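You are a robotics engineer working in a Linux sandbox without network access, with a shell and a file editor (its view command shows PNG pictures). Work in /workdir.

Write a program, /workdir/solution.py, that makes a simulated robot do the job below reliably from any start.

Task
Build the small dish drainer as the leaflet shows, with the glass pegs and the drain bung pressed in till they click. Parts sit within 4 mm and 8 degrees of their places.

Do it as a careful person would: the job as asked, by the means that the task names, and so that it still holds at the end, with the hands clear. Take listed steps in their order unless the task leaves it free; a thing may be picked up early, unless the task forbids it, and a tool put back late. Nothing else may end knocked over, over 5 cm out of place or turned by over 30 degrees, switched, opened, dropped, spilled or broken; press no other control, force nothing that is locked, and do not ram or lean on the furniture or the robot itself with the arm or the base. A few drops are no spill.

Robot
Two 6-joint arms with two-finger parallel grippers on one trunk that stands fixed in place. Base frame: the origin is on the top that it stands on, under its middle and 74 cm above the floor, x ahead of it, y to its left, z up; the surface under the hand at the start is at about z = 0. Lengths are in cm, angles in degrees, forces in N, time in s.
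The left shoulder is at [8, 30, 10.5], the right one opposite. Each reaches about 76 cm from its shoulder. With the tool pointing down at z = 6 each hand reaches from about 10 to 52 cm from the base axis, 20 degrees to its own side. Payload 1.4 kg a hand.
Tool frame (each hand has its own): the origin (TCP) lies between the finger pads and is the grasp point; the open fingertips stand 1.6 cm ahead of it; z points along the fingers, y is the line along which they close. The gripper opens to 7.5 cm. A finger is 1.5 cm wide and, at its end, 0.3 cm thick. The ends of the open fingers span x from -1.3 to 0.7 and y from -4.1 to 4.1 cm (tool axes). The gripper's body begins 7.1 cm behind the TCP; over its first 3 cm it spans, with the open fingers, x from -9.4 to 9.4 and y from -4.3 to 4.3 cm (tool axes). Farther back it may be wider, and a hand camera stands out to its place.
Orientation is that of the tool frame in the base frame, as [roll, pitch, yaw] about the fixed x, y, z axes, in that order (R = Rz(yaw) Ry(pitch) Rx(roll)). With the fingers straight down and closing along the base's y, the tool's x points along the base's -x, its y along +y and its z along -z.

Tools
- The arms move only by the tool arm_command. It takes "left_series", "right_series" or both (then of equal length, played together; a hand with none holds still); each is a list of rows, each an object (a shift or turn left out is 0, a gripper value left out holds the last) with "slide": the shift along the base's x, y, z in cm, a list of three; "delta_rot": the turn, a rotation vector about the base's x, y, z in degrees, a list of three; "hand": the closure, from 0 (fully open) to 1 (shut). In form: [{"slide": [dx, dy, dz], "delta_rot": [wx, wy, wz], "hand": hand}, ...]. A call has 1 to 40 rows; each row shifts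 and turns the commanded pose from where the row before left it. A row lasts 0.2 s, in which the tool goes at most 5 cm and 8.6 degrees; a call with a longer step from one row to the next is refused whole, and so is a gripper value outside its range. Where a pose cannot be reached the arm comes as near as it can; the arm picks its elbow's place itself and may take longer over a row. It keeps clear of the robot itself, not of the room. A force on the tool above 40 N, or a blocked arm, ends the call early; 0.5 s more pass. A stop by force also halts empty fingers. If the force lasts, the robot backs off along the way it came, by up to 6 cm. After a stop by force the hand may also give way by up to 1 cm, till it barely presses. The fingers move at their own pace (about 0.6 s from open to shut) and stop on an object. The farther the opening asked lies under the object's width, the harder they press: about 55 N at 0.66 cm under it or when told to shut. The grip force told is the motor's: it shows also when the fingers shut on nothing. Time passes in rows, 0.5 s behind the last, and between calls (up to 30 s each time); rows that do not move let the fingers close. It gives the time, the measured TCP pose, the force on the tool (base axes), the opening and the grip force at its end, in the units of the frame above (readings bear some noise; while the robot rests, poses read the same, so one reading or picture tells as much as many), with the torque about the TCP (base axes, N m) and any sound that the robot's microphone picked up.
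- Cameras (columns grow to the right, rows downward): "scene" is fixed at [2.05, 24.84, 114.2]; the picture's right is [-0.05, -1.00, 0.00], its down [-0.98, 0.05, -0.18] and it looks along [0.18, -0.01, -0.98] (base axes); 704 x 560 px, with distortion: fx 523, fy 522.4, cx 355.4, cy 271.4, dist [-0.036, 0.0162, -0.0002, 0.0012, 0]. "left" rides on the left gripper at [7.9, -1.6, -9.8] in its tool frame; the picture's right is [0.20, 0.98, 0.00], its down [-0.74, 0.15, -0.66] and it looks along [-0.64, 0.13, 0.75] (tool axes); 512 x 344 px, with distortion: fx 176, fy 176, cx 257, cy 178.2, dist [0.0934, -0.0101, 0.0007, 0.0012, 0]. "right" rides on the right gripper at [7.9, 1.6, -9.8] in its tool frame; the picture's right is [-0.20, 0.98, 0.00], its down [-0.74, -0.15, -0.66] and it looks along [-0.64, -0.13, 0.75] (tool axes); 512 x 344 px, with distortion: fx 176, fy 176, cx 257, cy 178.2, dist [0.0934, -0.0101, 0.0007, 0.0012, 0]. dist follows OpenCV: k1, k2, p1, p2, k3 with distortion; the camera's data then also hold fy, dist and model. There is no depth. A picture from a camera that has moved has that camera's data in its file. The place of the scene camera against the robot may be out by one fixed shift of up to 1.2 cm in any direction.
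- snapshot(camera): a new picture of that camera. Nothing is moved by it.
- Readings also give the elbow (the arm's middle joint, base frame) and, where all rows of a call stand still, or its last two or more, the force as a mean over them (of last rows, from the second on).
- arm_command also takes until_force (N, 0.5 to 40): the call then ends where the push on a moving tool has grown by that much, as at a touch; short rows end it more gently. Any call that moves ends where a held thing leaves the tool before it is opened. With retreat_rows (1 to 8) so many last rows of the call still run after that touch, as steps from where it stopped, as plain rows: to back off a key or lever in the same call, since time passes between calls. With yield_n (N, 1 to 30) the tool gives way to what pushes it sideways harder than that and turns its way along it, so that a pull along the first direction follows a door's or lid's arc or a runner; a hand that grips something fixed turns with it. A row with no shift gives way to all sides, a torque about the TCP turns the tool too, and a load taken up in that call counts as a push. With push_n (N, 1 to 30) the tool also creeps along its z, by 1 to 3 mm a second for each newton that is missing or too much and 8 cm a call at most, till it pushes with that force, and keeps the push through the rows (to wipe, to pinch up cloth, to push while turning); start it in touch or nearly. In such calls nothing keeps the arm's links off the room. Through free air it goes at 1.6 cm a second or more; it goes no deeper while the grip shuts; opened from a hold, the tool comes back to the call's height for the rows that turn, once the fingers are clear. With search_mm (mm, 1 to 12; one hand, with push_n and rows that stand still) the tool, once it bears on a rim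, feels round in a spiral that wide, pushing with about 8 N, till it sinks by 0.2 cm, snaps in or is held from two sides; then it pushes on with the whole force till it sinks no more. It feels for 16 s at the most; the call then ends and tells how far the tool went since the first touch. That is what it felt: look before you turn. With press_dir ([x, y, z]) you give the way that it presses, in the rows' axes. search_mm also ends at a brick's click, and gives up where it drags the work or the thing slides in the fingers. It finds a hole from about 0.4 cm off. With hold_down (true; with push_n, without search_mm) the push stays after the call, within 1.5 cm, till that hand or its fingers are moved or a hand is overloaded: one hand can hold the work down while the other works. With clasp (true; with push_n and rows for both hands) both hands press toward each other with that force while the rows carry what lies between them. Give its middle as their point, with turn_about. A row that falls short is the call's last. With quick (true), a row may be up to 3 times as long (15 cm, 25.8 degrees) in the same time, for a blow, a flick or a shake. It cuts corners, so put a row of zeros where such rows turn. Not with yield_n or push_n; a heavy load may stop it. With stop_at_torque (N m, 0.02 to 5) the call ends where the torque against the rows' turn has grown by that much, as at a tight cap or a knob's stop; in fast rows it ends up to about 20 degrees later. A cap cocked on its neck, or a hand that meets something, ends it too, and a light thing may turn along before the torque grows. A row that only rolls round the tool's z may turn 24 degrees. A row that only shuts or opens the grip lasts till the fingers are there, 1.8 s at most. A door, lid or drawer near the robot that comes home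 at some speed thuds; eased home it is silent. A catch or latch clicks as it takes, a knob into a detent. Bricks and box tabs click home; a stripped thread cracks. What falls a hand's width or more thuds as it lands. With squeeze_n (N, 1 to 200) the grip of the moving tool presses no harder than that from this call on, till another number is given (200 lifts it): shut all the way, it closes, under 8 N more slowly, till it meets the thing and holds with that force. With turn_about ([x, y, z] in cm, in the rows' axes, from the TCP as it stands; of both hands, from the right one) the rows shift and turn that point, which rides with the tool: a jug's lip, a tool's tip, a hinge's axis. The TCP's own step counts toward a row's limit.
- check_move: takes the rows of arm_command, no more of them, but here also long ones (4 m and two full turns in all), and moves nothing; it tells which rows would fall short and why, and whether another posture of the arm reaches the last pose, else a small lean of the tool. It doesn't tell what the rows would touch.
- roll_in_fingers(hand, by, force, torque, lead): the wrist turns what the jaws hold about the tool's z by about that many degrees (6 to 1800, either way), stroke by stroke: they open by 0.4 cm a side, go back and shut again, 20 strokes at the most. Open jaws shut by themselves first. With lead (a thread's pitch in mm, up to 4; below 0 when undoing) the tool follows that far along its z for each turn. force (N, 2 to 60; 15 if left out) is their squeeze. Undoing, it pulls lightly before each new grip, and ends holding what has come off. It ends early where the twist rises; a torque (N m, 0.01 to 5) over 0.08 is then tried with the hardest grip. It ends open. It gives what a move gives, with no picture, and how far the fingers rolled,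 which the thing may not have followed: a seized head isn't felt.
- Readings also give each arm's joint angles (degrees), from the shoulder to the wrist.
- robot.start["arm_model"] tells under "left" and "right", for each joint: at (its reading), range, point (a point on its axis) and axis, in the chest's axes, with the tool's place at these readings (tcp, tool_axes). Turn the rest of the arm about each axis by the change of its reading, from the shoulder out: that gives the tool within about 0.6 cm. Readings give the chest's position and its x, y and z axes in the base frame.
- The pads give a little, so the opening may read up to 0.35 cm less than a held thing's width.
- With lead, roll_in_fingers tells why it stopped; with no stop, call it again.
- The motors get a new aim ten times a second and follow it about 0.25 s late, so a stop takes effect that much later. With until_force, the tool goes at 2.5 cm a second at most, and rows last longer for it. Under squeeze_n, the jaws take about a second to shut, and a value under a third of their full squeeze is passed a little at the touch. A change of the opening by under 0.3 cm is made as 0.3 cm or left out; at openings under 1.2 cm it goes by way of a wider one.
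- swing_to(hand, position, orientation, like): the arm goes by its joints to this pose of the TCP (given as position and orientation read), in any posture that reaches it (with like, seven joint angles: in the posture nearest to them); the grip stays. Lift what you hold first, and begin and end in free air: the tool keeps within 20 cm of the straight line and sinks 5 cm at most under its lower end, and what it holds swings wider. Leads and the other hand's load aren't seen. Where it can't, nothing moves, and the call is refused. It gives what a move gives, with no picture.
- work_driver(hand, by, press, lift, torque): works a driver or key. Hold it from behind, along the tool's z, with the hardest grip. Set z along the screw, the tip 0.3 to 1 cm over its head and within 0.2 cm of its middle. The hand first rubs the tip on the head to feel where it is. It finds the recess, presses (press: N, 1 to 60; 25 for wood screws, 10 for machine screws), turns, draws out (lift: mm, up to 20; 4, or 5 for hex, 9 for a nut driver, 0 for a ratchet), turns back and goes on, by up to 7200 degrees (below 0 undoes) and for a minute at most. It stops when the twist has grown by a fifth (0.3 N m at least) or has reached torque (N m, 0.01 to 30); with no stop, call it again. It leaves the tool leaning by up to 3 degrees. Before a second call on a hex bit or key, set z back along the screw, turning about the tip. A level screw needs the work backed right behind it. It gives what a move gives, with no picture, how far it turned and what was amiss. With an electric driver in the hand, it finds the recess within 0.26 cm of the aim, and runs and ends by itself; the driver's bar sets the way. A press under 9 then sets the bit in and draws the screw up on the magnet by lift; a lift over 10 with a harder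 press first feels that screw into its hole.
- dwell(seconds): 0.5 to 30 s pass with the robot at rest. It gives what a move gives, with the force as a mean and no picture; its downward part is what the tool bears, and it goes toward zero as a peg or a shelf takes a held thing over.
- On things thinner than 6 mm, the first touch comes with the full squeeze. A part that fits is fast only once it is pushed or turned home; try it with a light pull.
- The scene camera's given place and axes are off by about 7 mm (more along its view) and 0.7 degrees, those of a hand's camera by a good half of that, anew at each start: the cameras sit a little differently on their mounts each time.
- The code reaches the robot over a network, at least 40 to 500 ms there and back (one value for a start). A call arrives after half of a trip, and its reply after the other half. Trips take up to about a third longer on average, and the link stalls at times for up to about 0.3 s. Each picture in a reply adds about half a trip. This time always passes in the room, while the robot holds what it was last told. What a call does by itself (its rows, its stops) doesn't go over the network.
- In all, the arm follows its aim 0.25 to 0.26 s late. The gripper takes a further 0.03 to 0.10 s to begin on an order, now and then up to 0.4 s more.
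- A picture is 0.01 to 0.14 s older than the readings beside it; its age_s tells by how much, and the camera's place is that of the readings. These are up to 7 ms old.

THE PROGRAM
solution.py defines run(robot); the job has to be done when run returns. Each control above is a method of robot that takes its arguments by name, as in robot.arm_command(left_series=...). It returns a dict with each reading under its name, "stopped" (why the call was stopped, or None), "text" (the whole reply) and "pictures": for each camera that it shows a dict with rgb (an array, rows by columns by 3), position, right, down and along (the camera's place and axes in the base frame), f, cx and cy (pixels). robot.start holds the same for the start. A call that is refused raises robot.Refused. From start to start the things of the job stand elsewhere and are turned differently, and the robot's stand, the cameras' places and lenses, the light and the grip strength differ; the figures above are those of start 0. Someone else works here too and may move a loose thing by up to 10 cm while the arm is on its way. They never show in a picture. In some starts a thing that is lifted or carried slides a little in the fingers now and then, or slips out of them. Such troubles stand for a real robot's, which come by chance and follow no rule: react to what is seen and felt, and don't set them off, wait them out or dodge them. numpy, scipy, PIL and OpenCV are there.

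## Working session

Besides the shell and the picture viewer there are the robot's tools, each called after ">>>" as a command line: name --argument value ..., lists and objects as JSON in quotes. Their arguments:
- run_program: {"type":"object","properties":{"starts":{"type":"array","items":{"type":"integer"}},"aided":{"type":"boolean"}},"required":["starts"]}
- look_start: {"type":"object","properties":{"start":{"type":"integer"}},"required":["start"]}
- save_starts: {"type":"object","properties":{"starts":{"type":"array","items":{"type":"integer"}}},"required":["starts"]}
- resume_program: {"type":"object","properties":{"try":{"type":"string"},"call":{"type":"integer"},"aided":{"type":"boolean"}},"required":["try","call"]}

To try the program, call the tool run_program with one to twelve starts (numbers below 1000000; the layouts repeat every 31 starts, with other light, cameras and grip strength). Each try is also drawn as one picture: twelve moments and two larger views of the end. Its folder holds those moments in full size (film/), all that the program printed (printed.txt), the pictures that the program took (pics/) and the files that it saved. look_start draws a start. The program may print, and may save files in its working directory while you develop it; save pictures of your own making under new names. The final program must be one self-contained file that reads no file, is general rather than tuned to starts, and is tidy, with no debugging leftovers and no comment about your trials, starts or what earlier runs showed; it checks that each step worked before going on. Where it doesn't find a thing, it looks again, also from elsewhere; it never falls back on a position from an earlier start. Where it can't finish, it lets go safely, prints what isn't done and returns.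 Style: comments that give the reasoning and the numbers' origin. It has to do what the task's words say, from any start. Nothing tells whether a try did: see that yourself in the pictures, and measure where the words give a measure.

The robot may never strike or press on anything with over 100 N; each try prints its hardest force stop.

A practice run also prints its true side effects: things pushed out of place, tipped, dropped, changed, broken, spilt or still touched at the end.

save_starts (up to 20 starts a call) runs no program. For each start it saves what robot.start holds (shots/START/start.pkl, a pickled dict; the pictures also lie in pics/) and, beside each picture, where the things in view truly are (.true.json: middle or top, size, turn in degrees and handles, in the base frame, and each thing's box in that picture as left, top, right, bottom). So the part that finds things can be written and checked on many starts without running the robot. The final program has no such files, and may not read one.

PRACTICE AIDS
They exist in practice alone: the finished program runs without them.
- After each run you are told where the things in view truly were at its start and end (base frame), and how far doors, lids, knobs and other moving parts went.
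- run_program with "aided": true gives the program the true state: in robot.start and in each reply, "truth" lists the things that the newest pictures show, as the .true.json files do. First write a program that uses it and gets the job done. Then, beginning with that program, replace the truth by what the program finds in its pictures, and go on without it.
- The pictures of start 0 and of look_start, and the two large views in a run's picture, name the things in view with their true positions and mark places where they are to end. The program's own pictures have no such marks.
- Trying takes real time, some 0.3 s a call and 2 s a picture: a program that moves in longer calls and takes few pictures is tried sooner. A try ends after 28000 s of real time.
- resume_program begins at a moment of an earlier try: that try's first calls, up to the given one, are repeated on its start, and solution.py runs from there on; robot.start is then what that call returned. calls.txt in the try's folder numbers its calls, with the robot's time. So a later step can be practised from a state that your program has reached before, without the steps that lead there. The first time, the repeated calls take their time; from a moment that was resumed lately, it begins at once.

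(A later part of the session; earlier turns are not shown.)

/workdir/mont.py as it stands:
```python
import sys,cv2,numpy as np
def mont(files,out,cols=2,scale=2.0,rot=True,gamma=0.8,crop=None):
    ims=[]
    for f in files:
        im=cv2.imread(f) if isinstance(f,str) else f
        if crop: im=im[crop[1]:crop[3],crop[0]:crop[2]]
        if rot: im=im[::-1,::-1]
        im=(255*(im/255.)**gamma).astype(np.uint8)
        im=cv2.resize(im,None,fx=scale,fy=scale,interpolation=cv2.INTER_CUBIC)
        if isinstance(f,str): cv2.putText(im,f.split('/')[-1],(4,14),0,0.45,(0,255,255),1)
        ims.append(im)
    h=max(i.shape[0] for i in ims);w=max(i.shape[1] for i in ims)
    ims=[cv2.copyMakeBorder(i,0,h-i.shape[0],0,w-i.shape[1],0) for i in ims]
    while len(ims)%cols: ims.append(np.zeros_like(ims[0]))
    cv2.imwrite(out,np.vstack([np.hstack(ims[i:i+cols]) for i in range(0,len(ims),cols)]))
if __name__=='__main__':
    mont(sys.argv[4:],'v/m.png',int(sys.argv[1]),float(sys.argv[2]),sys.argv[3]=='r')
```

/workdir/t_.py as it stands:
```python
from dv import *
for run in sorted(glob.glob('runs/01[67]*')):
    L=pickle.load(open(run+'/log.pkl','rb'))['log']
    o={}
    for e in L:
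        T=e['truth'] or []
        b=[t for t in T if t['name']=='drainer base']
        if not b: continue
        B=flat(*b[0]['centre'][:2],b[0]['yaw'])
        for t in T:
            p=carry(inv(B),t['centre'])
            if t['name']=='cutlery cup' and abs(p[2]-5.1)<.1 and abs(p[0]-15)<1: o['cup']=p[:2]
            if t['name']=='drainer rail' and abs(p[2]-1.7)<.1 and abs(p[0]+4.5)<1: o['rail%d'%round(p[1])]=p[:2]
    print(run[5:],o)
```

```bash
cd /workdir && cat src/5_arm.py src/6_calib.py src/7_plan.py
```

```text
# ---------------------------------------------------------------------------------------------
# The arm
# ---------------------------------------------------------------------------------------------

class Trouble(Exception):
    """A step did not work; the text says what was seen or felt."""


class Arm:
    """One arm with its camera. `told` are the robot's own figures, `chain` the corrected ones."""

    def __init__(self, robot, side):
        start = robot.start
        self.robot, self.side = robot, side
        self.told, self.chain = (Chain(start['arm_model'][side], start['chest position'])
                                 for _ in range(2))
        self.note(start)
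        self.told_mount = inv(self.told.forward(self.q)) @ camera_of(start['pictures'][side])
        self.mount = self.told_mount
        self.heard = []
        self.table = None           # the table's colour as this camera sees it

    def note(self, reply):
        def reading(name):
            return np.array(reply[f'{self.side}_{name}'], float)
        turn = Rotation.from_euler('xyz', reading('orientation'), degrees=True)
        read = pose(reading('position'), turn.as_rotvec(degrees=True))
        self.q = self.told.solve(read, reading('joint angles')[Chain.JOINTS], margin=-5)[0]
        self.opening, self.force = float(reading('opening')), reading('contact_force')
        return reply

    @property
    def pose(self):
        return self.chain.forward(self.q)

    @property
    def shoulder(self):
        return self.chain.points[0]

    def look(self):
        view = View(self.listen(self.robot.snapshot(camera=self.side))['pictures'][self.side], self)
        self.q = view.q
        return view

    def listen(self, reply):
        if reply.get('heard'):
            self.heard.append(reply['heard'])
        return reply

    def send(self, rows, **options):
        return self.note(self.listen(self.robot.arm_command(**{self.side + '_series': rows}, **options)))

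    def follow(self, path, step=2.5, rest=2, **options):
        """Pass through these joint vectors. Rows count from the reading, so the soft joints'
        present lag is made up for; `rest` still rows let the wrist settle."""
        poses = [self.told.forward(q) for q in [self.q, *path]]
        rows = []
        for a, b in zip(poses, poses[1:]):
            shift, turn = b[:3, 3] - a[:3, 3], turn_of(b[:3, :3] @ a[:3, :3].T)
            count = 1 + int(max(norm(shift) / step, norm(turn) / min(8, 3 * step)))
            rows += [{'slide': list(shift / count), 'delta_rot': list(turn / count)}] * count
        rows += [{}] * rest
        for first in range(0, len(rows), 40):
            reply = self.send(rows[first:first + 40], **options)
            if reply['stopped']:
                break
        return reply

    def move(self, goal, pivot=(0, 0, 0), **options):
        """A straight move, solved every 2 cm."""
        count = 1 + int(norm((goal - self.pose)[:3, 3]) / 2)
        back, path = motion(inv(goal) @ self.pose), [self.q]
        for left in np.linspace(1, 0, count + 1)[1:]:
            path.append(self.chain.solve(goal @ pose(*left * back.reshape(2, 3)), path[-1], pivot, 0.5)[0])
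        return self.follow(path[1:], **options)

    def miss(self, goal, points):
        """How far these tool points are, sideways, from where `goal` has them."""
        return norm((carry(self.pose, points) - carry(goal, points))[:, :2], axis=1).max()

    def land(self, goal, points, play, tries=6):
        """Come to `goal` till these tool points are within `play`. Friction leaves each joint behind
        on the side it came from, and one that reverses costs 2 to 4 mm. So every joint comes in by
        at least a degree, and the way it will go on when the tool sinks. That scatters by 0.6 mm."""
        pivot, chain = np.mean(points, axis=0), self.chain
        q = chain.solve(goal, self.q, pivot, 0.5)[0]
        back = chain.solve(shifted(goal, 1.2 * Z), q, pivot, 0.5)[0] - q
        back = np.where(back < 0, -1, 1) * np.maximum(abs(back), (1, 1, 1, 1.5, 1.5, 1.5))
        back = np.clip(q + back, chain.low + 0.5, chain.high - 0.5) - q
        end = q
        for _ in range(tries):
            self.follow([end + share * back for share in (1, 1, 0.75, 0.5, 0.25, 0)], step=1)
            miss = self.miss(goal, points)
            say(' L%.2f' % miss, end='')  #D
            if miss < play and abs(carry(self.pose, pivot) - carry(goal, pivot))[2] < 0.25:
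                return
            end = q if miss > 0.2 else (q + self.q) / 2     # half of a small miss is only scatter

    def push(self, force, **options):
        return self.send([{}] * 8, push_n=force, press_dir=[0, 0, -1], **options)

    def grip(self, opening, **options):
        return self.send([{'hand': float(np.clip(1 - opening / 7.5, 0, 1))}], **options)

    def climb(self, q, height, pivot):
        """Joints along the way straight up till `pivot` (tool frame) is that high. The wrist
        cannot keep the fingers upright far up, so the tool then leans outward about the pivot."""
        T = self.chain.forward(q)
        rise, path = height - carry(T, pivot)[2], [q]
        count = int(np.ceil(rise / 2))
        for k in range(count):
            path.append(self.chain.solve(shifted(T, rise * (k + 1) / count * Z), path[-1], pivot)[0])
        return path

    def route(self, q, height, pivot):
        """Up to `height`, across by the joints (which keeps them in range), and down to `q`."""
        up, down = self.climb(self.q, height, pivot), self.climb(q, height, pivot)
        a, b = self.chain.forward(up[-1]), self.chain.forward(down[-1])
        count = 1 + int(max(norm(a[:3, 3] - b[:3, 3]) / 2.3, abs(up[-1] - down[-1]).max() / 6))
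        across = [self.climb(between, height, pivot)[-1]
                  for between in np.linspace(up[-1], down[-1], count + 1)[1:-1]]
        return up[1:] + across + down[::-1]


# ---------------------------------------------------------------------------------------------
# Calibration: the readings are off by up to 6 degrees, mostly through fixed joint offsets
# ---------------------------------------------------------------------------------------------

class Calibration:
    """Joint offsets, camera mount, shoulder place and the tray's pose, from views of the tray.

    The first arm fixes the map, so its shoulder may only shift in height; a second arm shifts
    to agree with the tray as the first one saw it (`tray_known`).
    """

    def __init__(self, arm, tray, tray_known):
        self.arm, self.first_tray, self.sightings = arm, tray, {}
        shift, place = (1.5, (0.1, 0.1, 0.1)) if tray_known else (0.01, (2, 2, 4))
        shoulder = (shift, shift, 0.3, 0.5, 1.0)
        self.mount_doubt = spread(0.35, 0.35, arm.told_mount)
        self.prior = np.diag(np.r_[[2.5] * 6, [1] * 6, shoulder, place] ** -2)
        self.prior[6:12, 6:12] = inv(self.mount_doubt)
        self.x, self.pull = np.zeros(20), np.zeros(20)
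        self.solve()

    def apply(self, x):
        arm = self.arm
        arm.chain.offsets = x[:6]
        arm.mount = inv(pose(x[6:9], x[9:12])) @ arm.told_mount
        arm.chain.stand = pose(arm.shoulder + x[12:15], (*x[15:17], 0)) @ pose(-arm.shoulder)
        self.tray = self.first_tray @ flat(*x[17:])

    def misses(self, sightings):
        """How each sighted pose differs from the predicted one, and the slope of that."""
        def at(x):
            self.apply(x)
            return np.array([motion(inv(self.tray) @ view.camera @ seen) for view, seen in sightings])
        nudged = np.stack([at(self.x + 1e-3 * e) for e in np.eye(20)], -1)
        miss = at(self.x)
        return miss, (nudged - miss[..., None]) / 1e-3

    def solve(self):
        for _ in range(3):
            H, g = self.prior.copy(), self.pull - self.prior @ self.x
            if self.sightings:
                misses = self.misses([(view, fit.pose) for view, fit in self.sightings.items()])
                for fit, miss, J in zip(self.sightings.values(), *misses):
                    W = inv(inv(fit.weight + np.eye(6)) + spread(*WOBBLE, inv(fit.pose)))
                    W = W / max(1, miss @ W @ miss / 15)    # a wrong fit must not drag the rest
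                    H, g = H + J.T @ W @ J, g - J.T @ W @ miss
            self.x = self.x + np.linalg.solve(H, g)
        self.doubt = inv(H)
        self.apply(self.x)

    def add_fingers(self, view):
        blinds, view.blinds = view.blinds, []
        fit = Fit(view, finger_outline(view.opening), inv(self.arm.told_mount), self.mount_doubt)
        view.blinds = blinds
        if fit.share > 0.6:
            self.prior[6:12, 6:12] += fit.weight
            self.pull[6:12] += fit.weight @ fit.step
            self.solve()

    def add_tray(self, view, rows):
        guess = inv(view.camera) @ self.tray
        J = self.misses([(view, guess)])[1][0]
        fit = Fit(view, rows, guess, J @ self.doubt @ J.T + 2 * spread(*WOBBLE, inv(guess)))
        self.sightings.pop(view, None)
        if fit.share > 0.6 and fit.count > 60:
            self.sightings[view] = fit
        self.solve()
        return fit


# ---------------------------------------------------------------------------------------------
# How each kind of part is taken and seated
# ---------------------------------------------------------------------------------------------

def hand_bulk(opening):
    """Points about 1 cm apart over the fingers and the underside of the body and camera."""
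    points = list(sheet(9.6, 4.3, -7.1, 1.2))
    for z in np.linspace(1.6, -6.6, 10):
        far = np.interp(-z, (-1.6, -0.8, 3.5, 6.6), (-1.0, -1.2, -5.1, -9.0))
        thick = np.interp(-z, (-1.6, 1.4, 5.3), (0.3, 0.8, 2.5))
        points += itertools.product(np.linspace(0.6, far, 3 + int(-far)),
                                    np.outer((-1, 1), (opening / 2, opening / 2 + thick)).flat, [z])
    return np.array(points)


def grips(height, yaws, leans, rolls=(0,), slides=(0,), depth=0):
    """Tool poses in a part's frame, each with its cost; the first of each choice is the best.
    The tool slides along its x, rolls about that, and leans about the closing line, all through
    the point `depth` ahead of the TCP, which comes to lie at `height`."""
    return sorted(((abs(lean - leans[0]) / 8 + abs(roll - rolls[0]) / 8 + abs(slide - slides[0]),
                    pose(height * Z) @ facing(yaw) @ pose(slide * X, roll * X)
                    @ pose(turn=lean * Y) @ pose(-depth * Z))
                   for yaw, lean, roll, slide in itertools.product(yaws, leans, rolls, slides)),
                  key=lambda grip: grip[0])


class Handling:
    """`width` between the pads, `opening` on the way in and out, and the `lift` that frees the part
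    from where it stands. Over its seat it meets the rim at height `entry` and is guided from
    `inside` down; it has to arrive within `play`, and `press` (N) sends it home."""

    def __init__(self, grips, width, opening, lift, entry, inside, play, press, clicks=False):
        self.grips, self.width, self.opening, self.lift = grips, width, opening, lift
        self.entry, self.inside, self.play, self.press, self.clicks = entry, inside, play, press, clicks


ROUND = range(0, 360, 20)
LEANS = (-10, 0, -20, -30, 10, -40, 20, -50)     # below 0 is outward, which eases the wrist
HANDLING = {
    rail_kind: Handling(grips(0.45, (0, 180), (0, 10, -10, 20, -20), slides=(0, 2, -2, 4, -4), depth=1.6),
                        2.2, 3.4, 2.5, 1.5, 0.9, 0.12, 8),
    hoop_kind: Handling(grips(BAR, (0, 180), LEANS, (-25, -15, -35, 0, 25), depth=0.4),
                        0.5, 2.2, 3.2, 1.8, 1.1, 0.08, 10),
    cup_kind: Handling(grips(6.2, (90, 270), LEANS, slides=(0, 1.5, -1.5)),
                       5.6, 7.3, 2.0, 1.1, 0.6, 0.1, 10),
    divider_kind: Handling(grips(7.7, (0, 180), LEANS, depth=0.8),
                           0.4, 2.6, 2.4, 8.1, 6.9, 0.1, 10),
    peg_kind: Handling(grips(9.0, ROUND, LEANS, depth=0.4),
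                       1.4, 3.2, 1.8, 1.3, 0.95, 0.15, 28, clicks=True),
    bung_kind: Handling(grips(1.45, ROUND, (0, -10, 10, -20), depth=1.6),
                        1.4, 3.4, 2.0, 0.8, 0.55, 0.12, 28, clicks=True)}
TALLEST = 12.5              # of the things that share the table


def clearance(scene, points, ignore):
    others = [thing for thing in scene.placed() if thing not in ignore]
    return min(distance(thing, points).min() for thing in others)


def plan(scene, arms, part, seat):
    """The arm, the grip and the part's final pose that suit both the taking and the seating."""
    how = HANDLING[part.kind]
    bulk = hand_bulk(how.opening)
    goals = [seat @ flat(0, 0, yaw) for yaw in range(0, 360, max(20, part.kind.repeat))]
    strange, known = scene.strange_ground(), {}

    def strain(arm, place, grip, rise):
        """What speaks against holding the part so at `place` and `rise` above it."""
        T = place @ grip
        key = arm, rise, (T.round(3) + 0).tobytes()
        if key not in known:
            known[key] = np.inf
            points = carry(T, bulk)
            room = min(clearance(scene, points + up * Z, [part]) for up in (0, 2))
            if room > 0.1:
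                q, miss = arm.chain.solve(T)
                tilt = arm.chain.solve(shifted(T, rise * Z), q, inv(grip)[:3, 3])[1]
                if miss < 0.05 and tilt < 1.2:
                    i, j, _ = (points[points[:, 2] < TALLEST] - scene.GROUND[0, 0]).round().astype(int).T
                    known[key] = (8 * max(0, 1 - room) + 0.15 * strange[i, j].sum()
                                  + (q[5] / 90) ** 4 + 6 * tilt)
        return known[key]

    best = (np.inf,)
    for extra, arm in arms:
        for cost, grip in how.grips:
            if extra + cost < best[0]:
                cost += extra + strain(arm, part.pose, grip, how.lift)
                for goal in goals:
                    if cost < best[0]:
                        total = cost + strain(arm, goal, grip, how.entry + 0.5)
                        if total < best[0]:
                            best = total, arm, grip, goal
    if best[0] == np.inf:
        raise Trouble(f'no grip on the {part.kind.name} can be reached')
    return best[1:]
```

```bash
cd /workdir && cat src/8_job.py src/dev.py
```

```text
# ---------------------------------------------------------------------------------------------
# The job
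# ---------------------------------------------------------------------------------------------

OVER_ALL = TALLEST + 1.5
FINGERTIP = np.array([0, 0, 1.65])

# Tool places (tray frame) and headings from which the cameras see the tray and the kit.
TRAY_VIEWS = {'left': [(0, -4, 18, 0), (-8, -2, 13, -70), (8, -3, 13, 80), (0, 8, 14, 0)],
              'right': [(16, -3, 19, 75), (12, -9, 17, 0), (16, 8, 17, 135), (4, -4, 17, 75)]}
KIT_VIEWS = [(-20, -6, 20, 70), (-16, 6, 19, 10), (16, 4, 19, -25), (30, -2, 19, -50), (21, -12, 21, -75)]


class Moved(Trouble):
    def __init__(self, thing):
        super().__init__(f'the {thing.kind.name} is not at its place')
        self.thing = thing


class Job:
    def __init__(self, robot):
        self.scene, self.arms = Scene(), [Arm(robot, 'left'), Arm(robot, 'right')]
        self.arm, self.seated = self.arms[0], []
        add = self.scene.add
        add(mast_kind, None, flat(0, 0))
        for arm in self.arms:
            add(shoulder_kind, None, flat(*arm.shoulder[:2]))
        self.tray = add(tray_kind)
        self.rails = [add(rail_kind), add(rail_kind)]
        stand = add(hoop_stand_kind)
        self.hoops = [add(hoop_kind, stand, flat(x, 0, 90, 0.4)) for x in HOLES]
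        self.cup = add(cup_kind)
        stand = add(peg_stand_kind)
        self.pegs = [add(peg_kind, stand, seat) for seat in PEG_SEATS]
        self.divider = add(divider_kind, add(divider_stand_kind), flat(0, 0, 0, 0.4))
        self.bung = add(bung_kind)

    # ----- moving about

    @property
    def held(self):
        return next((thing for thing in self.scene.things if thing.parent is self.arm), None)

    @property
    def pivot(self):
        """The lowest point that travels with the hand, in the tool frame."""
        return self.held.local[:3, 3] if self.held else FINGERTIP

    def travel(self, goal, height=OVER_ALL):
        arm = self.arm
        reply = arm.follow(arm.route(arm.chain.solve(goal, pivot=self.pivot)[0], height, self.pivot), rest=3)
        if reply['stopped']:
            raise Trouble(f"the arm was stopped on its way ({reply['stopped']})")

    def rise(self, height, **options):
        """Straight up till the lowest point is that high."""
        arm = self.arm
        return arm.follow(arm.climb(arm.q, height, self.pivot), **options)

    def hover(self, goal):
        """Look down on where the tool is to go, from over all things and a little behind."""
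        rise = OVER_ALL - carry(goal, self.pivot)[2]
        self.travel(shifted(goal, rise * (Z + 0.25 * unit(goal[:3, 0] * (1, 1, 0)))))
        return self.arm.look()

    def look_from(self, x, y, z, heading):
        place = carry(self.tray.pose, (x, y, z))
        self.travel(shifted(facing(yaw_of(self.tray.pose) + 90 + heading), place), min(z - 2, OVER_ALL))
        return self.arm.look()

    def look_at(self, point):
        way = (point - self.arm.shoulder) * (1, 1, 0)
        place = self.arm.shoulder * (1, 1, 0) + unit(way) * np.clip(norm(way) - 5, 16, 42)
        view = self.hover(shifted(facing(np.arctan2(way[1], way[0]) / RAD), place + 6 * Z))
        self.scene.note_table(view)
        return view

    def park(self):
        """Fold the arm away to its own side, well over the table."""
        side = np.sign(self.arm.shoulder[1])
        self.travel(shifted(facing(50 * side, 20 * pose(turn=50 * side * Z)[:3, :3] @ -Y),
                            self.arm.shoulder * (1, 1, 0) + (15, 18 * side, 21)), 17)

    def use(self, arm):
        if arm is not self.arm:
            self.park()
            self.arm = arm

    # ----- finding things

    def calibrate(self, views, places):
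        """Correct the working arm's figures from views of the tray; more views are appended."""
        arm, tray = self.arm, self.tray
        first = arm is self.arms[0]
        calibration = Calibration(arm, tray.pose, not first)

        def add(view):
            fit = calibration.add_tray(view, self.scene.outline(view, tray, self.groundwork))
            if first:
                tray.local = calibration.tray
            return fit.share

        for place in places:
            views.append(self.look_from(*place))
            if len(calibration.sightings) < 3:
                calibration.add_fingers(views[-1])
            add(views[-1])
        shares = [add(view) for view in views]
        say('cal', arm.side, np.array(shares), calibration.x[:6], calibration.x[12:])  #D
        if len(calibration.sightings) < 3:
            raise Trouble(f'the {arm.side} camera could not make out the base')
        arm.table = table_colour(views)
        for view in views:
            self.scene.note_table(view)

    def survey(self):
        left, right = self.arms
        self.arm = right
        self.park()
        self.arm, tray = left, self.tray
        views = [left.look()]
        self.travel(shifted(facing(0), (21, 24, 19)))
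        views.append(left.look())
        left.table = table_colour(views)
        tray.local = next(candidates(views, tray_kind.patches, 180, np.array([28, 22, 0]), 25, []))
        if yaw_of(tray.local) > 0:
            tray.local = tray.local @ flat(0, 0, 180)
        self.calibrate(views, TRAY_VIEWS['left'] + KIT_VIEWS)
        for thing in self.scene.things:
            if thing.local is None:
                found = self.scene.find(views, thing, tray.pose[:3, 3], 50)
                say(thing.kind.name, found and (thing.pose[:2, 3], round(yaw_of(thing.pose))), end='; ')  #D
        say()  #D

    def search(self, thing):
        """Look for a thing round its last place, and then over the whole table."""
        say(' SEARCH', thing.kind.name)  #D
        TAG[0] = f'search {thing.kind.name}'  #D
        views, middle = [], self.tray.pose[:3, 3]
        if thing.local is not None:
            centre = thing.pose[:3, 3]
            for aside in (0 * X, 9 * Y, -9 * Y, -9 * X):
                views.append(self.look_at(centre + aside))
                if self.scene.find(views, thing, centre, 13):
                    return
        for x, y in ((0, -30), (0, -42), (-14, -32), (12, -32), (17, -15), (17, 15), (0, 32)):
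            views.append(self.look_at(middle + (x, y, 0)))
            if self.scene.find(views[-3:], thing, middle + (x, y, 0), 22):
                return
        raise Trouble(f'the {thing.kind.name} was not found')

    @property
    def groundwork(self):
        return [self.tray] + [rail for rail in self.rails if rail.parent is self.tray]

    def sight(self, view, thing, shift, turn, members=None):
        """Take a loose thing's place from this picture, which is what counts for a hand this near."""
        fit = self.scene.fit(view, thing, shift, turn, members)
        if fit.share < SURE and shift > 0.3:
            if self.scene.find([view], thing, thing.pose[:3, 3], 11, max(GOOD, fit.share + 0.1)):
                say(' REFOUND from %.2f' % fit.share, end='')  #D
                raise Moved(thing)
        say(' v%d %s %.2f %d' % (view.n, thing.kind.name, fit.share, fit.count), fit.step, end='')  #D
        if fit.share < GOOD:
            raise Moved(thing)
        thing.local = fit.level
        return fit.seen

    def sight_site(self, view, part, slack=1):
        """The tray's pose as the parts that form this part's seat show it."""
        tray = self.sight(view, self.tray, 0.2 * slack, 0.5 * slack, self.groundwork)
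        site = {hoop_kind: self.rails, divider_kind: [self.cup]}.get(part.kind)
        if site:
            fit = Fit(view, self.scene.outline(view, self.tray, site), inv(view.camera) @ tray,
                      spread((0.12, 0.12, 0.03), (0.05, 0.05, 0.7), inv(self.tray.pose) @ site[0].pose))
            say(' site %.2f %d' % (fit.share, fit.count), fit.step, end='')  #D
            if fit.share > GOOD:
                return view.camera @ fit.pose
        return tray

    def sight_held(self, view, part):
        """The part's pose in the hand."""
        tool, guess = inv(part.local), inv(view.arm.mount) @ part.local
        rows, spin = self.scene.outline(view, part), part.kind.repeat > 1
        kept = Fit(view, rows, guess, spread(0.05, (0.3, 0.3, 0.3 * spin + 0.01), tool))
        slid = Fit(view, rows, guess, spread((0.4, 0.05, 0.4), (2, 5, 0.8), tool))
        say(' held %.2f %d' % (kept.share, kept.count), kept.step, 'slid %.2f' % slid.share, slid.step, end='')  #D
        if slid.share > max(0.75, kept.share + 0.2):
            say(' SLID', end='')  #D
            part.local = view.arm.mount @ slid.pose
            return part.local
        return view.arm.mount @ kept.pose

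    # ----- taking and seating

    def choose(self, part, seat):
        """Settle on the arm, the grip and the way round in which the part goes in."""
        while True:
            arms = sorted((3 * (arm is not self.arm) + 3 * (arm.table is None), k)
                          for k, arm in enumerate(self.arms))
            arm, grip, goal = plan(self.scene, [(cost, self.arms[k]) for cost, k in arms],
                                   part, self.tray.pose @ seat)
            self.use(arm)
            if arm.table is not None:
                return grip, inv(self.tray.pose) @ goal
            self.calibrate([], TRAY_VIEWS[arm.side])

    def take(self, part, grip):
        arm, how, root = self.arm, HANDLING[part.kind], part.root
        aim = inv(root.pose) @ part.pose @ grip
        TAG[0] = f'hover {part.kind.name}'  #D
        self.sight(self.hover(root.pose @ aim), root, 0.5, 3)
        arm.grip(how.opening)
        above = (part.kind.top + 1 - carry(grip, FINGERTIP)[2]) * Z
        self.travel(shifted(root.pose @ aim, above + Z))
        TAG[0] = f'near {part.kind.name}'  #D
        for _ in range(3):
            before = root.pose @ aim
            goal = self.sight(arm.look(), root, 0.25, 1.5) @ aim
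            arm.land(shifted(goal, above), [FINGERTIP], 0.15, tries=3)
            if norm((goal - before)[:3, 3]) < 0.4:
                break
        if arm.move(goal, step=0.5, until_force=14)['stopped']:
            raise Trouble('the fingers met something on their way down')
        arm.grip(0)
        if abs(arm.opening + 0.1 - how.width) > 0.3:
            raise Trouble(f'the fingers shut to {arm.opening} cm on the {part.kind.name}')
        TAG[0] = f'shut {part.kind.name}'  #D
        view = arm.look()
        say()  #D
        seen = self.sight(view, root, 0.15, 1)
        part.parent, part.local = arm, inv(arm.pose) @ seen @ inv(root.pose) @ part.pose
        say(' shut', arm.opening, motion(part.local @ grip), 'axis', arm.pose[:3, 2], 'x', arm.pose[:3, 0], arm.q)  #D
        arm.move(shifted(arm.pose, how.lift * Z), self.pivot, step=0.5)
        TAG[0] = f'lifted {part.kind.name}'  #D
        self.sight_held(arm.look(), part)
        say(arm.opening, arm.force)  #D

    def gauge(self, part, seat):
        """The tool pose at which the held part is in its seat, from a new picture of both."""
        view = self.arm.look()
        place, local = self.sight_site(view, part) @ seat, self.sight_held(view, part)
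        say(' off', motion(inv(place) @ self.arm.pose @ local))  #D
        return place @ inv(local)

    def height(self, goal):
        return (carry(self.arm.pose, self.pivot) - carry(goal, self.pivot))[2]

    def align(self, part, seat):
        """Bring the part just over its seat."""
        arm, how = self.arm, HANDLING[part.kind]
        TAG[0] = f'align {part.kind.name}'  #D
        goal = self.gauge(part, seat)
        arm.land(shifted(goal, (how.entry + 0.6) * Z), carry(part.local, part.kind.feet), 0.15, tries=2)
        goal = self.gauge(part, seat)
        arm.land(shifted(goal, (how.entry + 0.4) * Z), carry(part.local, part.kind.feet), how.play)
        return goal

    def lower(self, goal):
        """Sink toward `goal` till something is touched; the height that is left."""
        self.arm.move(shifted(goal, -0.2 * Z), self.pivot, step=0.25, until_force=6)
        say(' DOWN', motion(inv(goal @ self.held.local) @ self.arm.pose @ self.held.local))  #D
        return self.height(goal)

    def insert(self, part, seat):
        arm, how = self.arm, HANDLING[part.kind]
        TAG[0] = f'over {part.kind.name}'  #D
        view = self.hover(self.tray.pose @ seat @ inv(part.local))
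        self.sight_site(view, part, 3)
        self.sight_held(view, part)
        say()  #D
        self.travel(shifted(self.tray.pose @ seat, (how.entry + 2) * Z) @ inv(part.local))
        for attempt in range(6):
            goal = self.align(part, seat)
            VERBOSE[0] = True  #D
            arm.heard = []
            if self.lower(goal) > how.inside and attempt % 2:
                arm.push(8, search_mm=4)
                if 1 < self.height(goal) < how.inside:
                    self.lower(goal)
            if self.height(goal) < how.inside and self.press(how, goal):
                return
            VERBOSE[0] = False  #D
            say(' AGAIN')  #D
            arm.move(shifted(arm.pose, (how.entry + 1.5 - self.height(goal)) * Z), self.pivot, step=0.5)
        raise Trouble(f'the {part.kind.name} did not go into its seat')

    def press(self, how, goal):
        """Push a part home that has entered its seat, and take the load off again."""
        def home():
            return self.arm.heard if how.clicks else self.height(goal) < 0.2

        forces = [how.press, how.press + 2]
        while forces and not home():
            self.arm.push(forces.pop(0))
            self.arm.push(1)
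        return home()

    def release(self, part, seat):
        arm = self.arm
        arm.grip(HANDLING[part.kind].opening)
        VERBOSE[0] = False  #D
        part.parent, part.local = self.tray, seat
        self.rise(seat[2, 3] + part.kind.top + 1.5, step=1)
        TAG[0] = f'placed {part.kind.name}'  #D
        view = arm.look()
        tray = self.sight(view, self.tray, 0.3, 1, self.groundwork)
        fit = Fit(view, self.scene.outline(view, part), inv(view.camera) @ tray @ seat, spread(0.2, 1))
        say(' placed %.2f %d' % (fit.share, fit.count), fit.step)  #D

    def install(self, part, seat):
        lost = part.root if part.root.local is None else None
        for attempt in range(4):
            try:
                say('==', part.kind.name, attempt, CALLS[0])  #D
                if lost:
                    self.search(lost)
                    lost = None
                if self.held is None:
                    grip, seat = self.choose(part, seat)
                    self.take(part, grip)
                self.insert(part, seat)
                self.release(part, seat)
                self.seated.append(part)
                return
            except Trouble as trouble:
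                say('\nTROUBLE', trouble)  #D
                VERBOSE[0] = False  #D
                print(f'{part.kind.name}: {trouble}')
                lost = trouble.thing if isinstance(trouble, Moved) else None
                if self.held is None:
                    self.arm.grip(max(self.arm.opening, HANDLING[part.kind].opening))
                self.rise(OVER_ALL, step=1)
        raise Trouble(f'the {part.kind.name} could not be put in')

    def build(self):
        self.survey()

        def pick(parts, way):
            """The part not yet seated that stands farthest in this direction."""
            return max((part for part in parts if part not in self.seated),
                       key=lambda part: -99 if part.root.local is None else part.pose[:3, 3] @ way)

        for y in (9, 0):
            self.install(pick(self.rails, Y), flat(-4.5, y, 0, FLOOR))
        for x in HOLES:
            self.install(pick(self.hoops, X), flat(x - 4.5, 4.5, 90, FLOOR))
        self.install(self.cup, flat(*FRAME[:2], 0, FLOOR))
        self.install(self.divider, flat(*FRAME[:2], 0, FLOOR + 0.4))
        for x, y, _ in SOCKETS:
            self.install(pick(self.pegs, -X), flat(x, y, 0, FLOOR))
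        self.install(self.bung, flat(*RING[:2], 0, FLOOR))


def run(robot):
    robot = Counted(robot)  #D
    job = Job(robot)
    try:
        job.build()
        job.park()
    except Trouble as trouble:
        print(trouble)
    finally:  #D
        save_log(robot)  #D

# ---- development hooks (not part of the final program)
import pickle, os
np.set_printoptions(precision=2, suppress=True, linewidth=200)
_say = open('say.txt', 'w')
def say(*a, **k): print(*a, **k, file=_say, flush=True)
LOG = []
TAG = ['']
TRUTH = [None]
_view_init = View.__init__
def _logged_view(self, picture, arm):
    _view_init(self, picture, arm)
    self.n = len(LOG)
    LOG.append(dict(pic=dict(picture, rgb=picture['rgb'][:250].copy()) if 0 else picture, side=arm.side, q=self.q, opening=arm.opening, tag=TAG[0], offsets=arm.chain.offsets.copy(),
                    stand=arm.chain.stand.copy(), mount=arm.mount.copy(), fits=[], truth=TRUTH[0], call=CALLS[0]))
View.__init__ = _logged_view
_fit_init = Fit.__init__
def _logged_fit(self, view, outline, guess, doubt):
    _fit_init(self, view, outline, guess, doubt)
    if hasattr(view, 'n'): LOG[view.n]['fits'].append(dict(rows=outline, guess=guess, doubt=doubt, pose=self.pose, share=self.share, count=self.count))
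Fit.__init__ = _logged_fit
_send = Arm.send
def _logged_send(self, rows, **o):
    r = _send(self, rows, **o)
    extra = [l for l in r['text'].split('\n') if not l.startswith(('left_', 'right_', 'chest', 't:', 'left joints', 'right joints'))]
    T = self.pose
    extra += [f'{k}={v}' for k, v in r.items() if not k.startswith(('left', 'right', 'chest')) and not k.startswith('the left tool went') and k not in ('t', 'text', 'stopped', 'pictures', 'truth')]
    if VERBOSE[0] or extra or r['stopped']:
        say(' >%d t%.0f %s p' % (CALLS[0], r['t'], self.side[0]), T[:3, 3], 'z', T[:3, 2], 'F', self.force, 'op', self.opening, o or '', (r['stopped'] or '').split(';')[0], [e for e in extra if not e.startswith('stopped')] or '')
    return r
Arm.send = _logged_send
VERBOSE = [False]
CALLS = [0]
class Counted:
    def __init__(s, r): s.r = r; s.start = r.start; s.Refused = r.Refused; s.truth = {}
    def __getattr__(s, k):
        f = getattr(s.r, k)
        def g(**a):
            CALLS[0] += 1
            r = f(**a)
            if k == 'snapshot': TRUTH[0] = r.get('truth')
            return r
        return g
def save_log(robot):
    pickle.dump(dict(start={k: v for k, v in robot.start.items()}, log=LOG), open('log.pkl', 'wb'))
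```

```bash
cd /workdir; cat dv.py t.sh sayv.sh sub.py; ls runs
```

```text
# offline helpers on top of the program's own classes
import pickle,glob,sys
import numpy as np,cv2
np.set_printoptions(precision=2,suppress=True,linewidth=200)
for f in sorted(glob.glob('/workdir/src/[1-9]_*.py')): exec(compile(open(f).read(),f,'exec'))
from mont import mont
def draw(view,items,s=3,crop=True,size=460,gamma=.7,rgb=None):
    im=(255*((view.rgb if rgb is None else rgb)[:,:,::-1].clip(0,255)/255.)**gamma).astype(np.uint8);U=[]
    for o,T in items:
        at,n,seen,J=view.trace(getattr(o,'rows',o),T);U.append(at[seen])
    A=np.vstack(U+[np.zeros((0,2))])
    if crop is True and len(A):
        lo=A.min(0)-8;hi=A.max(0)+8;c=(lo+hi)/2;s=size/max(hi-lo);W=H=size
    elif crop and crop is not True:
        c=np.array(crop[:2]);s=size/crop[2];W=H=size
    else: c=np.array([256,125]);W,H=int(512*s),int(250*s)
    M=np.array([[s,0,W/2-c[0]*s],[0,s,H/2-c[1]*s]]);im=cv2.warpAffine(im,M,(W,H),flags=cv2.INTER_CUBIC)
    for u,col in zip(U,[(0,0,255),(0,255,255),(255,0,255),(255,255,0)]*9):
        for p in u@M[:,:2].T+M[:,2]: cv2.circle(im,(int(p[0]*16),int(p[1]*16)),13,col,-1,cv2.LINE_AA,4)
    return im
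def label(im,t): cv2.putText(im,str(t),(4,16),0,.55,(0,255,255),1,cv2.LINE_AA);return im
def page(ims,cols=4,name='m'): mont(ims,f'/workdir/v/{name}.png',cols,1,False,1)
class Fake:
    def __init__(s,start): s.start=start
def load(run,calibrated=False):
    d=pickle.load(open(f'/workdir/runs/{run}/log.pkl','rb'));r=Fake(d['start']);arms={s:Arm(r,s) for s in('left','right')}
    def view(i,cal=calibrated):
        e=d['log'][i];a=arms[e['side']];a.q=e['q'];a.opening=e['opening']
        if cal: a.chain.offsets=e['offsets'];a.chain.stand=e['stand'];a.mount=e['mount']
        v=View(e['pic'],a);v.e=e;v.raw=e['pic']['rgb'];return v
    return r,arms,view,d['log']
def truth(s):
    import json
    o={}
    for f in glob.glob(f'/workdir/shots/{s%31}/pics/*.true.json'):
        for t in json.load(open(f))['things']:
            if t['centre'] not in [u['centre'] for u in o.get(t['name'],[])]: o.setdefault(t['name'],[]).append(t)
    return o
def fits(run,ids,crop=None,size=460,cols=4,which=None,gamma=.7,bare=False):
    r,arms,view,L=load(run,True);o=[]
    for i in ids:
        v=view(i);F=v.e['fits'];F=F if which is None else [F[k] for k in which if -len(F)<=k<len(F)]
        o.append(label(draw(v,[] if bare else [(f['rows'],f['pose']) for f in F],size/512,crop or False,size,gamma,v.raw),f"{i} {v.e['tag']}"))
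    page(o,cols)
def shapefit(obs,make,p0,sd,iters=6,quiet=False):
    """obs: list of (view, T_cam_from_obj guess, doubt 6x6, keep(rows)->mask or None); make(p)->rows. Per-view pose + shared shape."""
    p0=np.array(p0,float);p=p0.copy();sd=np.array(sd,float);n=len(p);xs=[np.zeros(6) for _ in obs]
    for it in range(iters):
        reach=4 if it<2 else 3 if it<4 else 2
        rows=make(p);D=[]
        for k in range(n):
            q=p.copy();q[k]+=1e-4;D.append(make(q))
        N=n+6*len(obs);H=np.zeros((N,N));g=np.zeros(N);H[:n,:n]=np.diag(sd**-2.);g[:n]=-(p-p0)/sd**2;sh=[]
        for i,(v,G,C,keep) in enumerate(obs):
            T=G@pose(*xs[i].reshape(2,3));at,nr,seen,J=v.trace(rows,T)
            if keep is not None: seen&=keep(rows)
            Jp=np.stack([((v.trace(d,T)[0]-at)*nr).sum(1)/1e-4 if len(d)==len(rows) else 0*at[:,0] for d in D],1)[seen]
            steps,st=v.contrast(at[seen],nr[seen],rows[seen,KIND],reach)
            l,m,r=st[:,:-2],st[:,1:-1],st[:,2:];pk=(m>l)&(m>=r)&(m>.5);me=pk*np.sqrt(np.maximum(m,0))*np.exp(-(steps[1:-1]/reach)**2)
            k=np.arange(len(m)),me.argmax(1);l,m,r=l[k],m[k],r[k];off=steps[1:-1][k[1]]+(r-l)/np.maximum(8*m-4*(l+r),1e-6)
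            w=pk[k]*np.clip(m/2,0,1)/(1+(3*off/reach)**2)/.5
            A=np.zeros((len(off),N));A[:,:n]=Jp;sl=slice(n+6*i,n+6*i+6);A[:,sl]=J[seen];Ci=inv(C+1e-9*np.eye(6))
            H+=A.T*w@A;g+=A.T@(w*off);H[sl,sl]+=Ci;g[sl]-=Ci@xs[i];sh.append(np.mean((w>.3)&(abs(off)<1)))
        d=np.linalg.solve(H,g);p+=d[:n]
        for i in range(len(obs)):xs[i]=xs[i]+d[n+6*i:n+6*i+6]
    if not quiet:
        with np.printoptions(precision=3): print('p',p,'\nsd',np.sqrt(np.diag(inv(H))[:n]))
        print('share',np.array(sh))
    return p,[G@pose(*x.reshape(2,3)) for (v,G,C,k),x in zip(obs,xs)]
def rect(e,c,half,kind,wall,corner,n,radius=0):
    for s in(-1,1):
        a,b=half
        e.add(c+np.c_[np.linspace(corner-a,a-corner,n[0]),np.full(n[0],s*b),np.zeros(n[0])],-s*X,kind,face=wall*s*Y,radius=radius)
        e.add(c+np.c_[np.full(n[1],s*a),np.linspace(corner-b,b-corner,n[1]),np.zeros(n[1])],s*Y,kind,face=wall*s*X,radius=radius)
def seg(e,a,b,n,kind,**m):
    a,b=np.array(a,float),np.array(b,float);e.add(a+(np.arange(n)[:,None]+.5)/n*(b-a),unit(b-a),kind,**m)
def named(P,f): return lambda p:f(type('G',(),dict(zip(P,p))))
def run_fit(obs,P,SD,f,iters=8):
    mk=named(P,f);p,Ts=shapefit(obs,mk,list(P.values()),[SD.get(k,.3) for k in P],iters)
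    print(' '.join('%s %.2f'%(k,x) for k,x in zip(P,p)));return mk(p),Ts
#!/bin/bash
# runs stdin as a dev script with dv loaded
cd /workdir; rm -f v/m.png; (echo "from dv import *"; cat) > t_.py; python3 t_.py
#!/bin/bash
# compact view of a run's say.txt
sed 's/\[ */[/g; s/ *\]/]/g; s/  */ /g; s/\([[ -]\)0\./\1./g; s/-\.\([] ]\)/0\1/g; s/; the commanded pose now lies.*//' /workdir/runs/$1/say.txt
def sub(f,a,b,n=1):
    import glob
    f=glob.glob(f'/workdir/src/{f}_*.py')[0] if isinstance(f,int) else f
    s=open(f).read(); assert a in s,(f,a); assert n==0 or s.count(a)==n,(f,a,s.count(a)); open(f,'w').write(s.replace(a,b))
def between(f,a,b,new):
    import glob
    f=glob.glob(f'/workdir/src/{f}_*.py')[0] if isinstance(f,int) else f
    s=open(f).read(); i=s.index(a); j=s.index(b,i+1) if b else len(s); open(f,'w').write(s[:i]+new+s[j:])
002_start1
004_start0
005_start1
006_start1
007_start1
008_start1
009_start0
009_start1
009_start12
009_start16
009_start17
009_start19
009_start20
009_start23
009_start26
009_start5
010_start1
011_start1
012_start1
012_start4
013_start1
014_start1
015_start1
015_start5
016_start0
016_start1
016_start12
016_start16
016_start2
016_start26
016_start3
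016_start30
016_start4
016_start6
016_start7
016_start8
017_start0
017_start12
017_start2
017_start3
017_start30
017_start7
018_start2
```

View /workdir/start0/pics/000_scene.png

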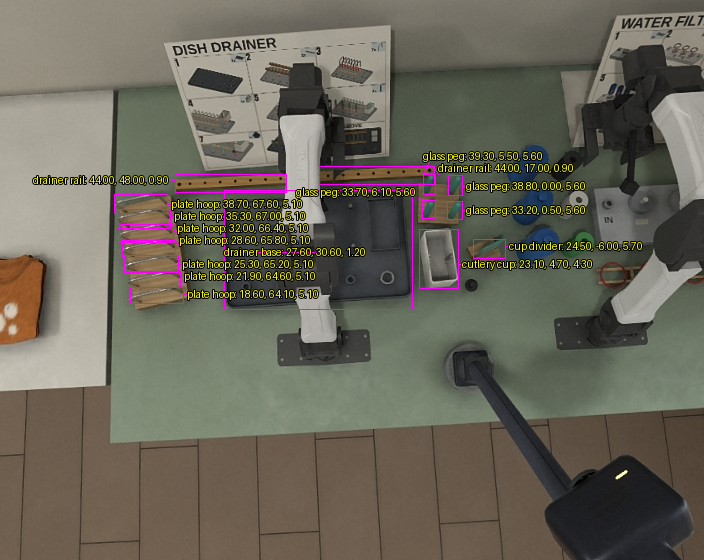

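```bash
cd /workdir && cat ex5.py; cat dig.py; grep -h -B1 -A1 "left the tool" runs/01[678]_*/say.txt | cut -c1-330
```

```text
DATA = []
class Ex(Job):
    count = 0
    def insert(self, part, seat):
        arm, how = self.arm, HANDLING[part.kind]
        rng = np.random.default_rng(len(DATA))
        TAG[0] = f'over {part.kind.name}'
        view = self.hover(self.tray.pose @ seat @ inv(part.local))
        self.sight_site(view, part, 3); self.sight_held(view, part); say()
        self.travel(shifted(self.tray.pose @ seat, (how.entry + 2) * Z) @ inv(part.local))
        TAG[0] = f'align {part.kind.name}'
        def gauge():
            view = arm.look()
            place, local = self.sight_site(view, part) @ seat, self.sight_held(view, part)
            say()
            return place, local, view.n
        def off(): return motion(inv(place) @ arm.pose @ local)
        place, local, n = gauge()
        feet = carry(part.local, part.kind.feet)
        entry = {'divider': 7.55, 'hoop': 1.7, 'cup': 1.2}.get(part.kind.name, how.entry)
        arm.land(shifted(place @ inv(local), (how.entry + 0.6) * Z), feet, 0.15, tries=2)
        place, local, n = gauge()
        for k in range(3):
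            goal = place @ inv(local)
            arm.land(shifted(goal, (how.entry + 1.0) * Z), feet, 0.1, tries=2)
            a = off(); q0 = arm.q
            T = arm.pose
            arm.move(shifted(T, -0.6 * Z), self.pivot, step=0.125, until_force=4)
            DATA.append(dict(kind=part.kind.name, free=True, pre=a, post=off(), q0=q0, q1=arm.q, force=arm.force, part=len(self.seated)))
        for k in range({'rail': 12, 'hoop': 12, 'cup': 10, 'divider': 16, 'peg': 8}[part.kind.name]):
            d = rng.normal(0, 0.07, 2) * (k > 1)
            goal = place @ pose((*d, 0)) @ inv(local)
            arm.land(shifted(goal, (entry + 0.35) * Z), feet, 0.2, tries=3)
            a, f0, T = off(), arm.force, arm.pose
            reply = arm.move(shifted(T, -1.3 * Z), self.pivot, step=0.125, until_force=4)
            b = off()
            DATA.append(dict(kind=part.kind.name, free=False, aim=d, pre=a, post=b, f0=f0, force=arm.force, stopped=reply['stopped'], view=n, part=len(self.seated), axis=arm.pose[:3, 2], local=local, place=place, q=arm.q))
            say('PECK', a, b, arm.force)
            if arm.opening < 0.1: raise Trouble('lost')
            arm.move(shifted(arm.pose, (entry + 0.9 - b[2]) * Z), self.pivot, step=0.5)
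            if k % 3 == 2:
                arm.land(shifted(place @ inv(local), (how.entry + 0.5) * Z), feet, 0.2, tries=2)
                place, local, n = gauge()
        for attempt in range(10):
            goal = self.align(part, seat)
            arm.heard = []
            if self.lower(goal) < (0.7 if part.kind is divider_kind else 0.3) and (not how.clicks or self.press(how, goal)):
                return
            arm.move(shifted(arm.pose, (how.entry + 1.5 - self.height(goal)) * Z), self.pivot, step=0.5)
        raise Trouble('no')

    def stiffness(self):
        arm = self.arm
        arm.grip(0)
        spot = carry(self.tray.pose, (-5, 4.5, FLOOR))
        for heading, lean in ((0, (0, 0, 0)), (0, (0, -25, 0)), (0, (25, 0, 0)), (60, (-20, -15, 0))):
            T = shifted(facing(heading, lean), spot + 1 * Z) @ pose(-FINGERTIP)
            self.travel(T, 6)
            def rec(reply, d): DATA.append(dict(kind='K', lean=lean, d=d, q=arm.q, force=arm.force, torque=np.array(reply[arm.side + '_torque']), told=arm.told.forward(arm.q)))
            rec(arm.send([{}] * 3), 0)
            for k in range(8):
                r = arm.send([{'slide': [0, 0, -0.2]}] * 2 + [{}] * 4)
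                rec(r, -0.4)
                if abs(arm.force).max() > 22 or r['stopped']: break
            arm.send([{'slide': [0, 0, 0.6]}] * 8)

    def build(self):
        self.survey()
        self.stiffness()
        def pick(parts, way):
            return max((part for part in parts if part not in self.seated),
                       key=lambda part: -99 if part.root.local is None else part.pose[:3, 3] @ way)
        for y in (9, 0):
            self.install(pick(self.rails, Y), flat(-4.5, y, 0, FLOOR))
        for x, (lean, roll, depth) in zip(HOLES[::2], [(0, -10, .4), (0, -10, -.8), (0, -5, .4), (0, -10, .4)]):
            HANDLING[hoop_kind].grips = grips(BAR, (0, 180), (0, -5, -10, 5, -15, -20, -30), (roll,), depth=depth)
            self.install(pick(self.hoops, X), flat(x - 4.5, 4.5, 90, FLOOR))
        HANDLING[cup_kind].grips = grips(6.2, (90, 270), (0, -5, -10, 5, -15, -20, -30))
        HANDLING[divider_kind].grips = grips(8.7, (0, 180), (0, -5, -10, 5, -15, -20, -30, -40), depth=0.8)
        self.install(self.cup, flat(*FRAME[:2], 0, FLOOR))
        self.install(self.divider, flat(*FRAME[:2], 0, FLOOR + 0.4))
        self.install(pick(self.pegs, -X), flat(*SOCKETS[0][:2], 0, FLOOR))

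def run(robot):
    robot = Counted(robot)
    job = Ex(robot)
    try:
        job.build()
    except Trouble as trouble:
        print(trouble)
    finally:
        save_log(robot); pickle.dump(DATA, open('data.pkl', 'wb'))
#!/usr/bin/env python3
import sys,re,subprocess,glob
for run in sum((sorted(glob.glob('/workdir/runs/'+a+('*' if '_' not in a else ''))) for a in sys.argv[1:]),[]):
    run=run.split('/')[-1]
    t=subprocess.run(['/workdir/sayv.sh',run],capture_output=True,text=True).stdout
    print('#',run);clean=[]
    for blk in t.split('== ')[1:]:
        name=blk.split('\n')[0];ev=[]
        v=re.search(r' v(\d+) ',blk)
        for m in re.finditer(r'SLID|AGAIN|SEARCH \w+|REFOUND|TROUBLE [^\n]*|search_mm|left the[^\n\[]*|leaves[^\n\[]*|slip[^\n\[]*|heard=\w+|placed (\S+) (\d+) (\[[^\]]*\])|NOTE [^\n]*|cal \w+',blk):
            s=m.group(0)
            if s.startswith('placed'):
                if float(m.group(1))>=.7: continue
                s='placed %s/%s'%(m.group(1),m.group(2))
            if s=='heard=snap':continue
            ev.append({'SLID':'S','AGAIN':'A','search_mm':'~'}.get(s,' <'+s.replace('TROUBLE ','!')[:70]+'> '))
        if ev: print('  ',name,'v'+(v.group(1) if v else ''),''.join(ev))
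        else: clean.append(name.split()[0][0])
    print('   clean:',''.join(clean))
 v37 hoop stand 0.85 435 [-0.11  0.4  -0.01  0.91  0.21  0.05] shut 0.48 [-0.3  -0.03 -0.05  0.15 -0.   -0.14] axis [-0.09  0.34 -0.93] x [ 0.22 -0.91 -0.36] [-50.73  31.61  69.62  67.65 107.13  50.73]
 >123 t300 l p [32.66 64.95 13.13] z [-0.08  0.36 -0.93] F [-0.6  0.1  0.1] op 0.0  stopped in row 9 (left hand): the held thing left the tool 
 held 0.54 71 [ 0.02  0.07  0.    0.44 -0.03 -0.  ] slid 0.70 [-0.27  0.35  0.02  2.44  2.01  1.94]0.0 [-0.6  0.1  0.1]
--
 v16 base 0.96 138 [ 0.06  0.13  0.04  0.09  0.02 -0.07] held 0.98 103 [-0.    0.01  0.01 -0.   -0.05  0.09] slid 0.99 [-0.02  0.    0.03 -0.18  0.05  0.13] off [ 0.09  0.21  4.1  -0.4  -0.18  0.94]
 L0.31 >40 t106 l p [40.27 35.01  5.23] z [-0.   -0.01 -1.  ] F [-1.8  0.5  1. ] op 0.0  stopped in row 8 (left hand): the held thing left the tool 
 L0.30 v17 base 0.98 128 [ 0.01  0.05  0.04 -0.    0.13  0.07] held 0.05 42 [ 0.01  0.02  0.01  0.01  0.01 -0.05] slid 0.64 [ 0.08 -0.41 -1.41 -3.75 -1.48 -0.55] off [-0.16  0.07  2.01  0.11  0.42 -0.57]
--
 L0.41 L0.03 v35 base 0.94 290 [-0.12  0.14 -0.05  0.1   0.03  0.08] held 0.88 126 [ 0.    0.01 -0.   -0.19  0.05  0.09] slid 0.90 [ 0.   -0.02  0.   -1.35  0.09  0.06]
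 >185 t378 l p [28.38 36.36  5.69] z [-0.01  0.01 -1.  ] F [-0.6 -1.2  0.8] op 0.0  stopped in row 6 (left hand): the held thing left the tool 
 L0.04 L0.34 L0.38 L0.09 L0.06 L0.12PECK [ 0.1   0.05  1.83  0.14 -0.08  0.05] [-0.08 -0.01  0.56  0.12 -0.08  0.05] [ 0.6 -0.6  1.6]
--
PECK [-0.04  0.02  7.99 -0.23 -0.08 -0.02] [ 0.03 -0.05  7.99 -0.22 -0.08  0.18] [-2.9  1.8 -1.2]
 >958 t2183 l p [32.75 17.54 18.44] z [-0.01 -0.33 -0.95] F [ 2.7 -0.6  1.7] op 0.0  stopped in row 8 (left hand): the held thing left the tool 
 L0.63 L0.32 L0.04PECK [-0.13  0.17  7.84 -0.13  0.01 -0.15] [-0.12  0.18  6.51 -0.04  0.01 -0.09] [3.1 0.2 1.2]
```

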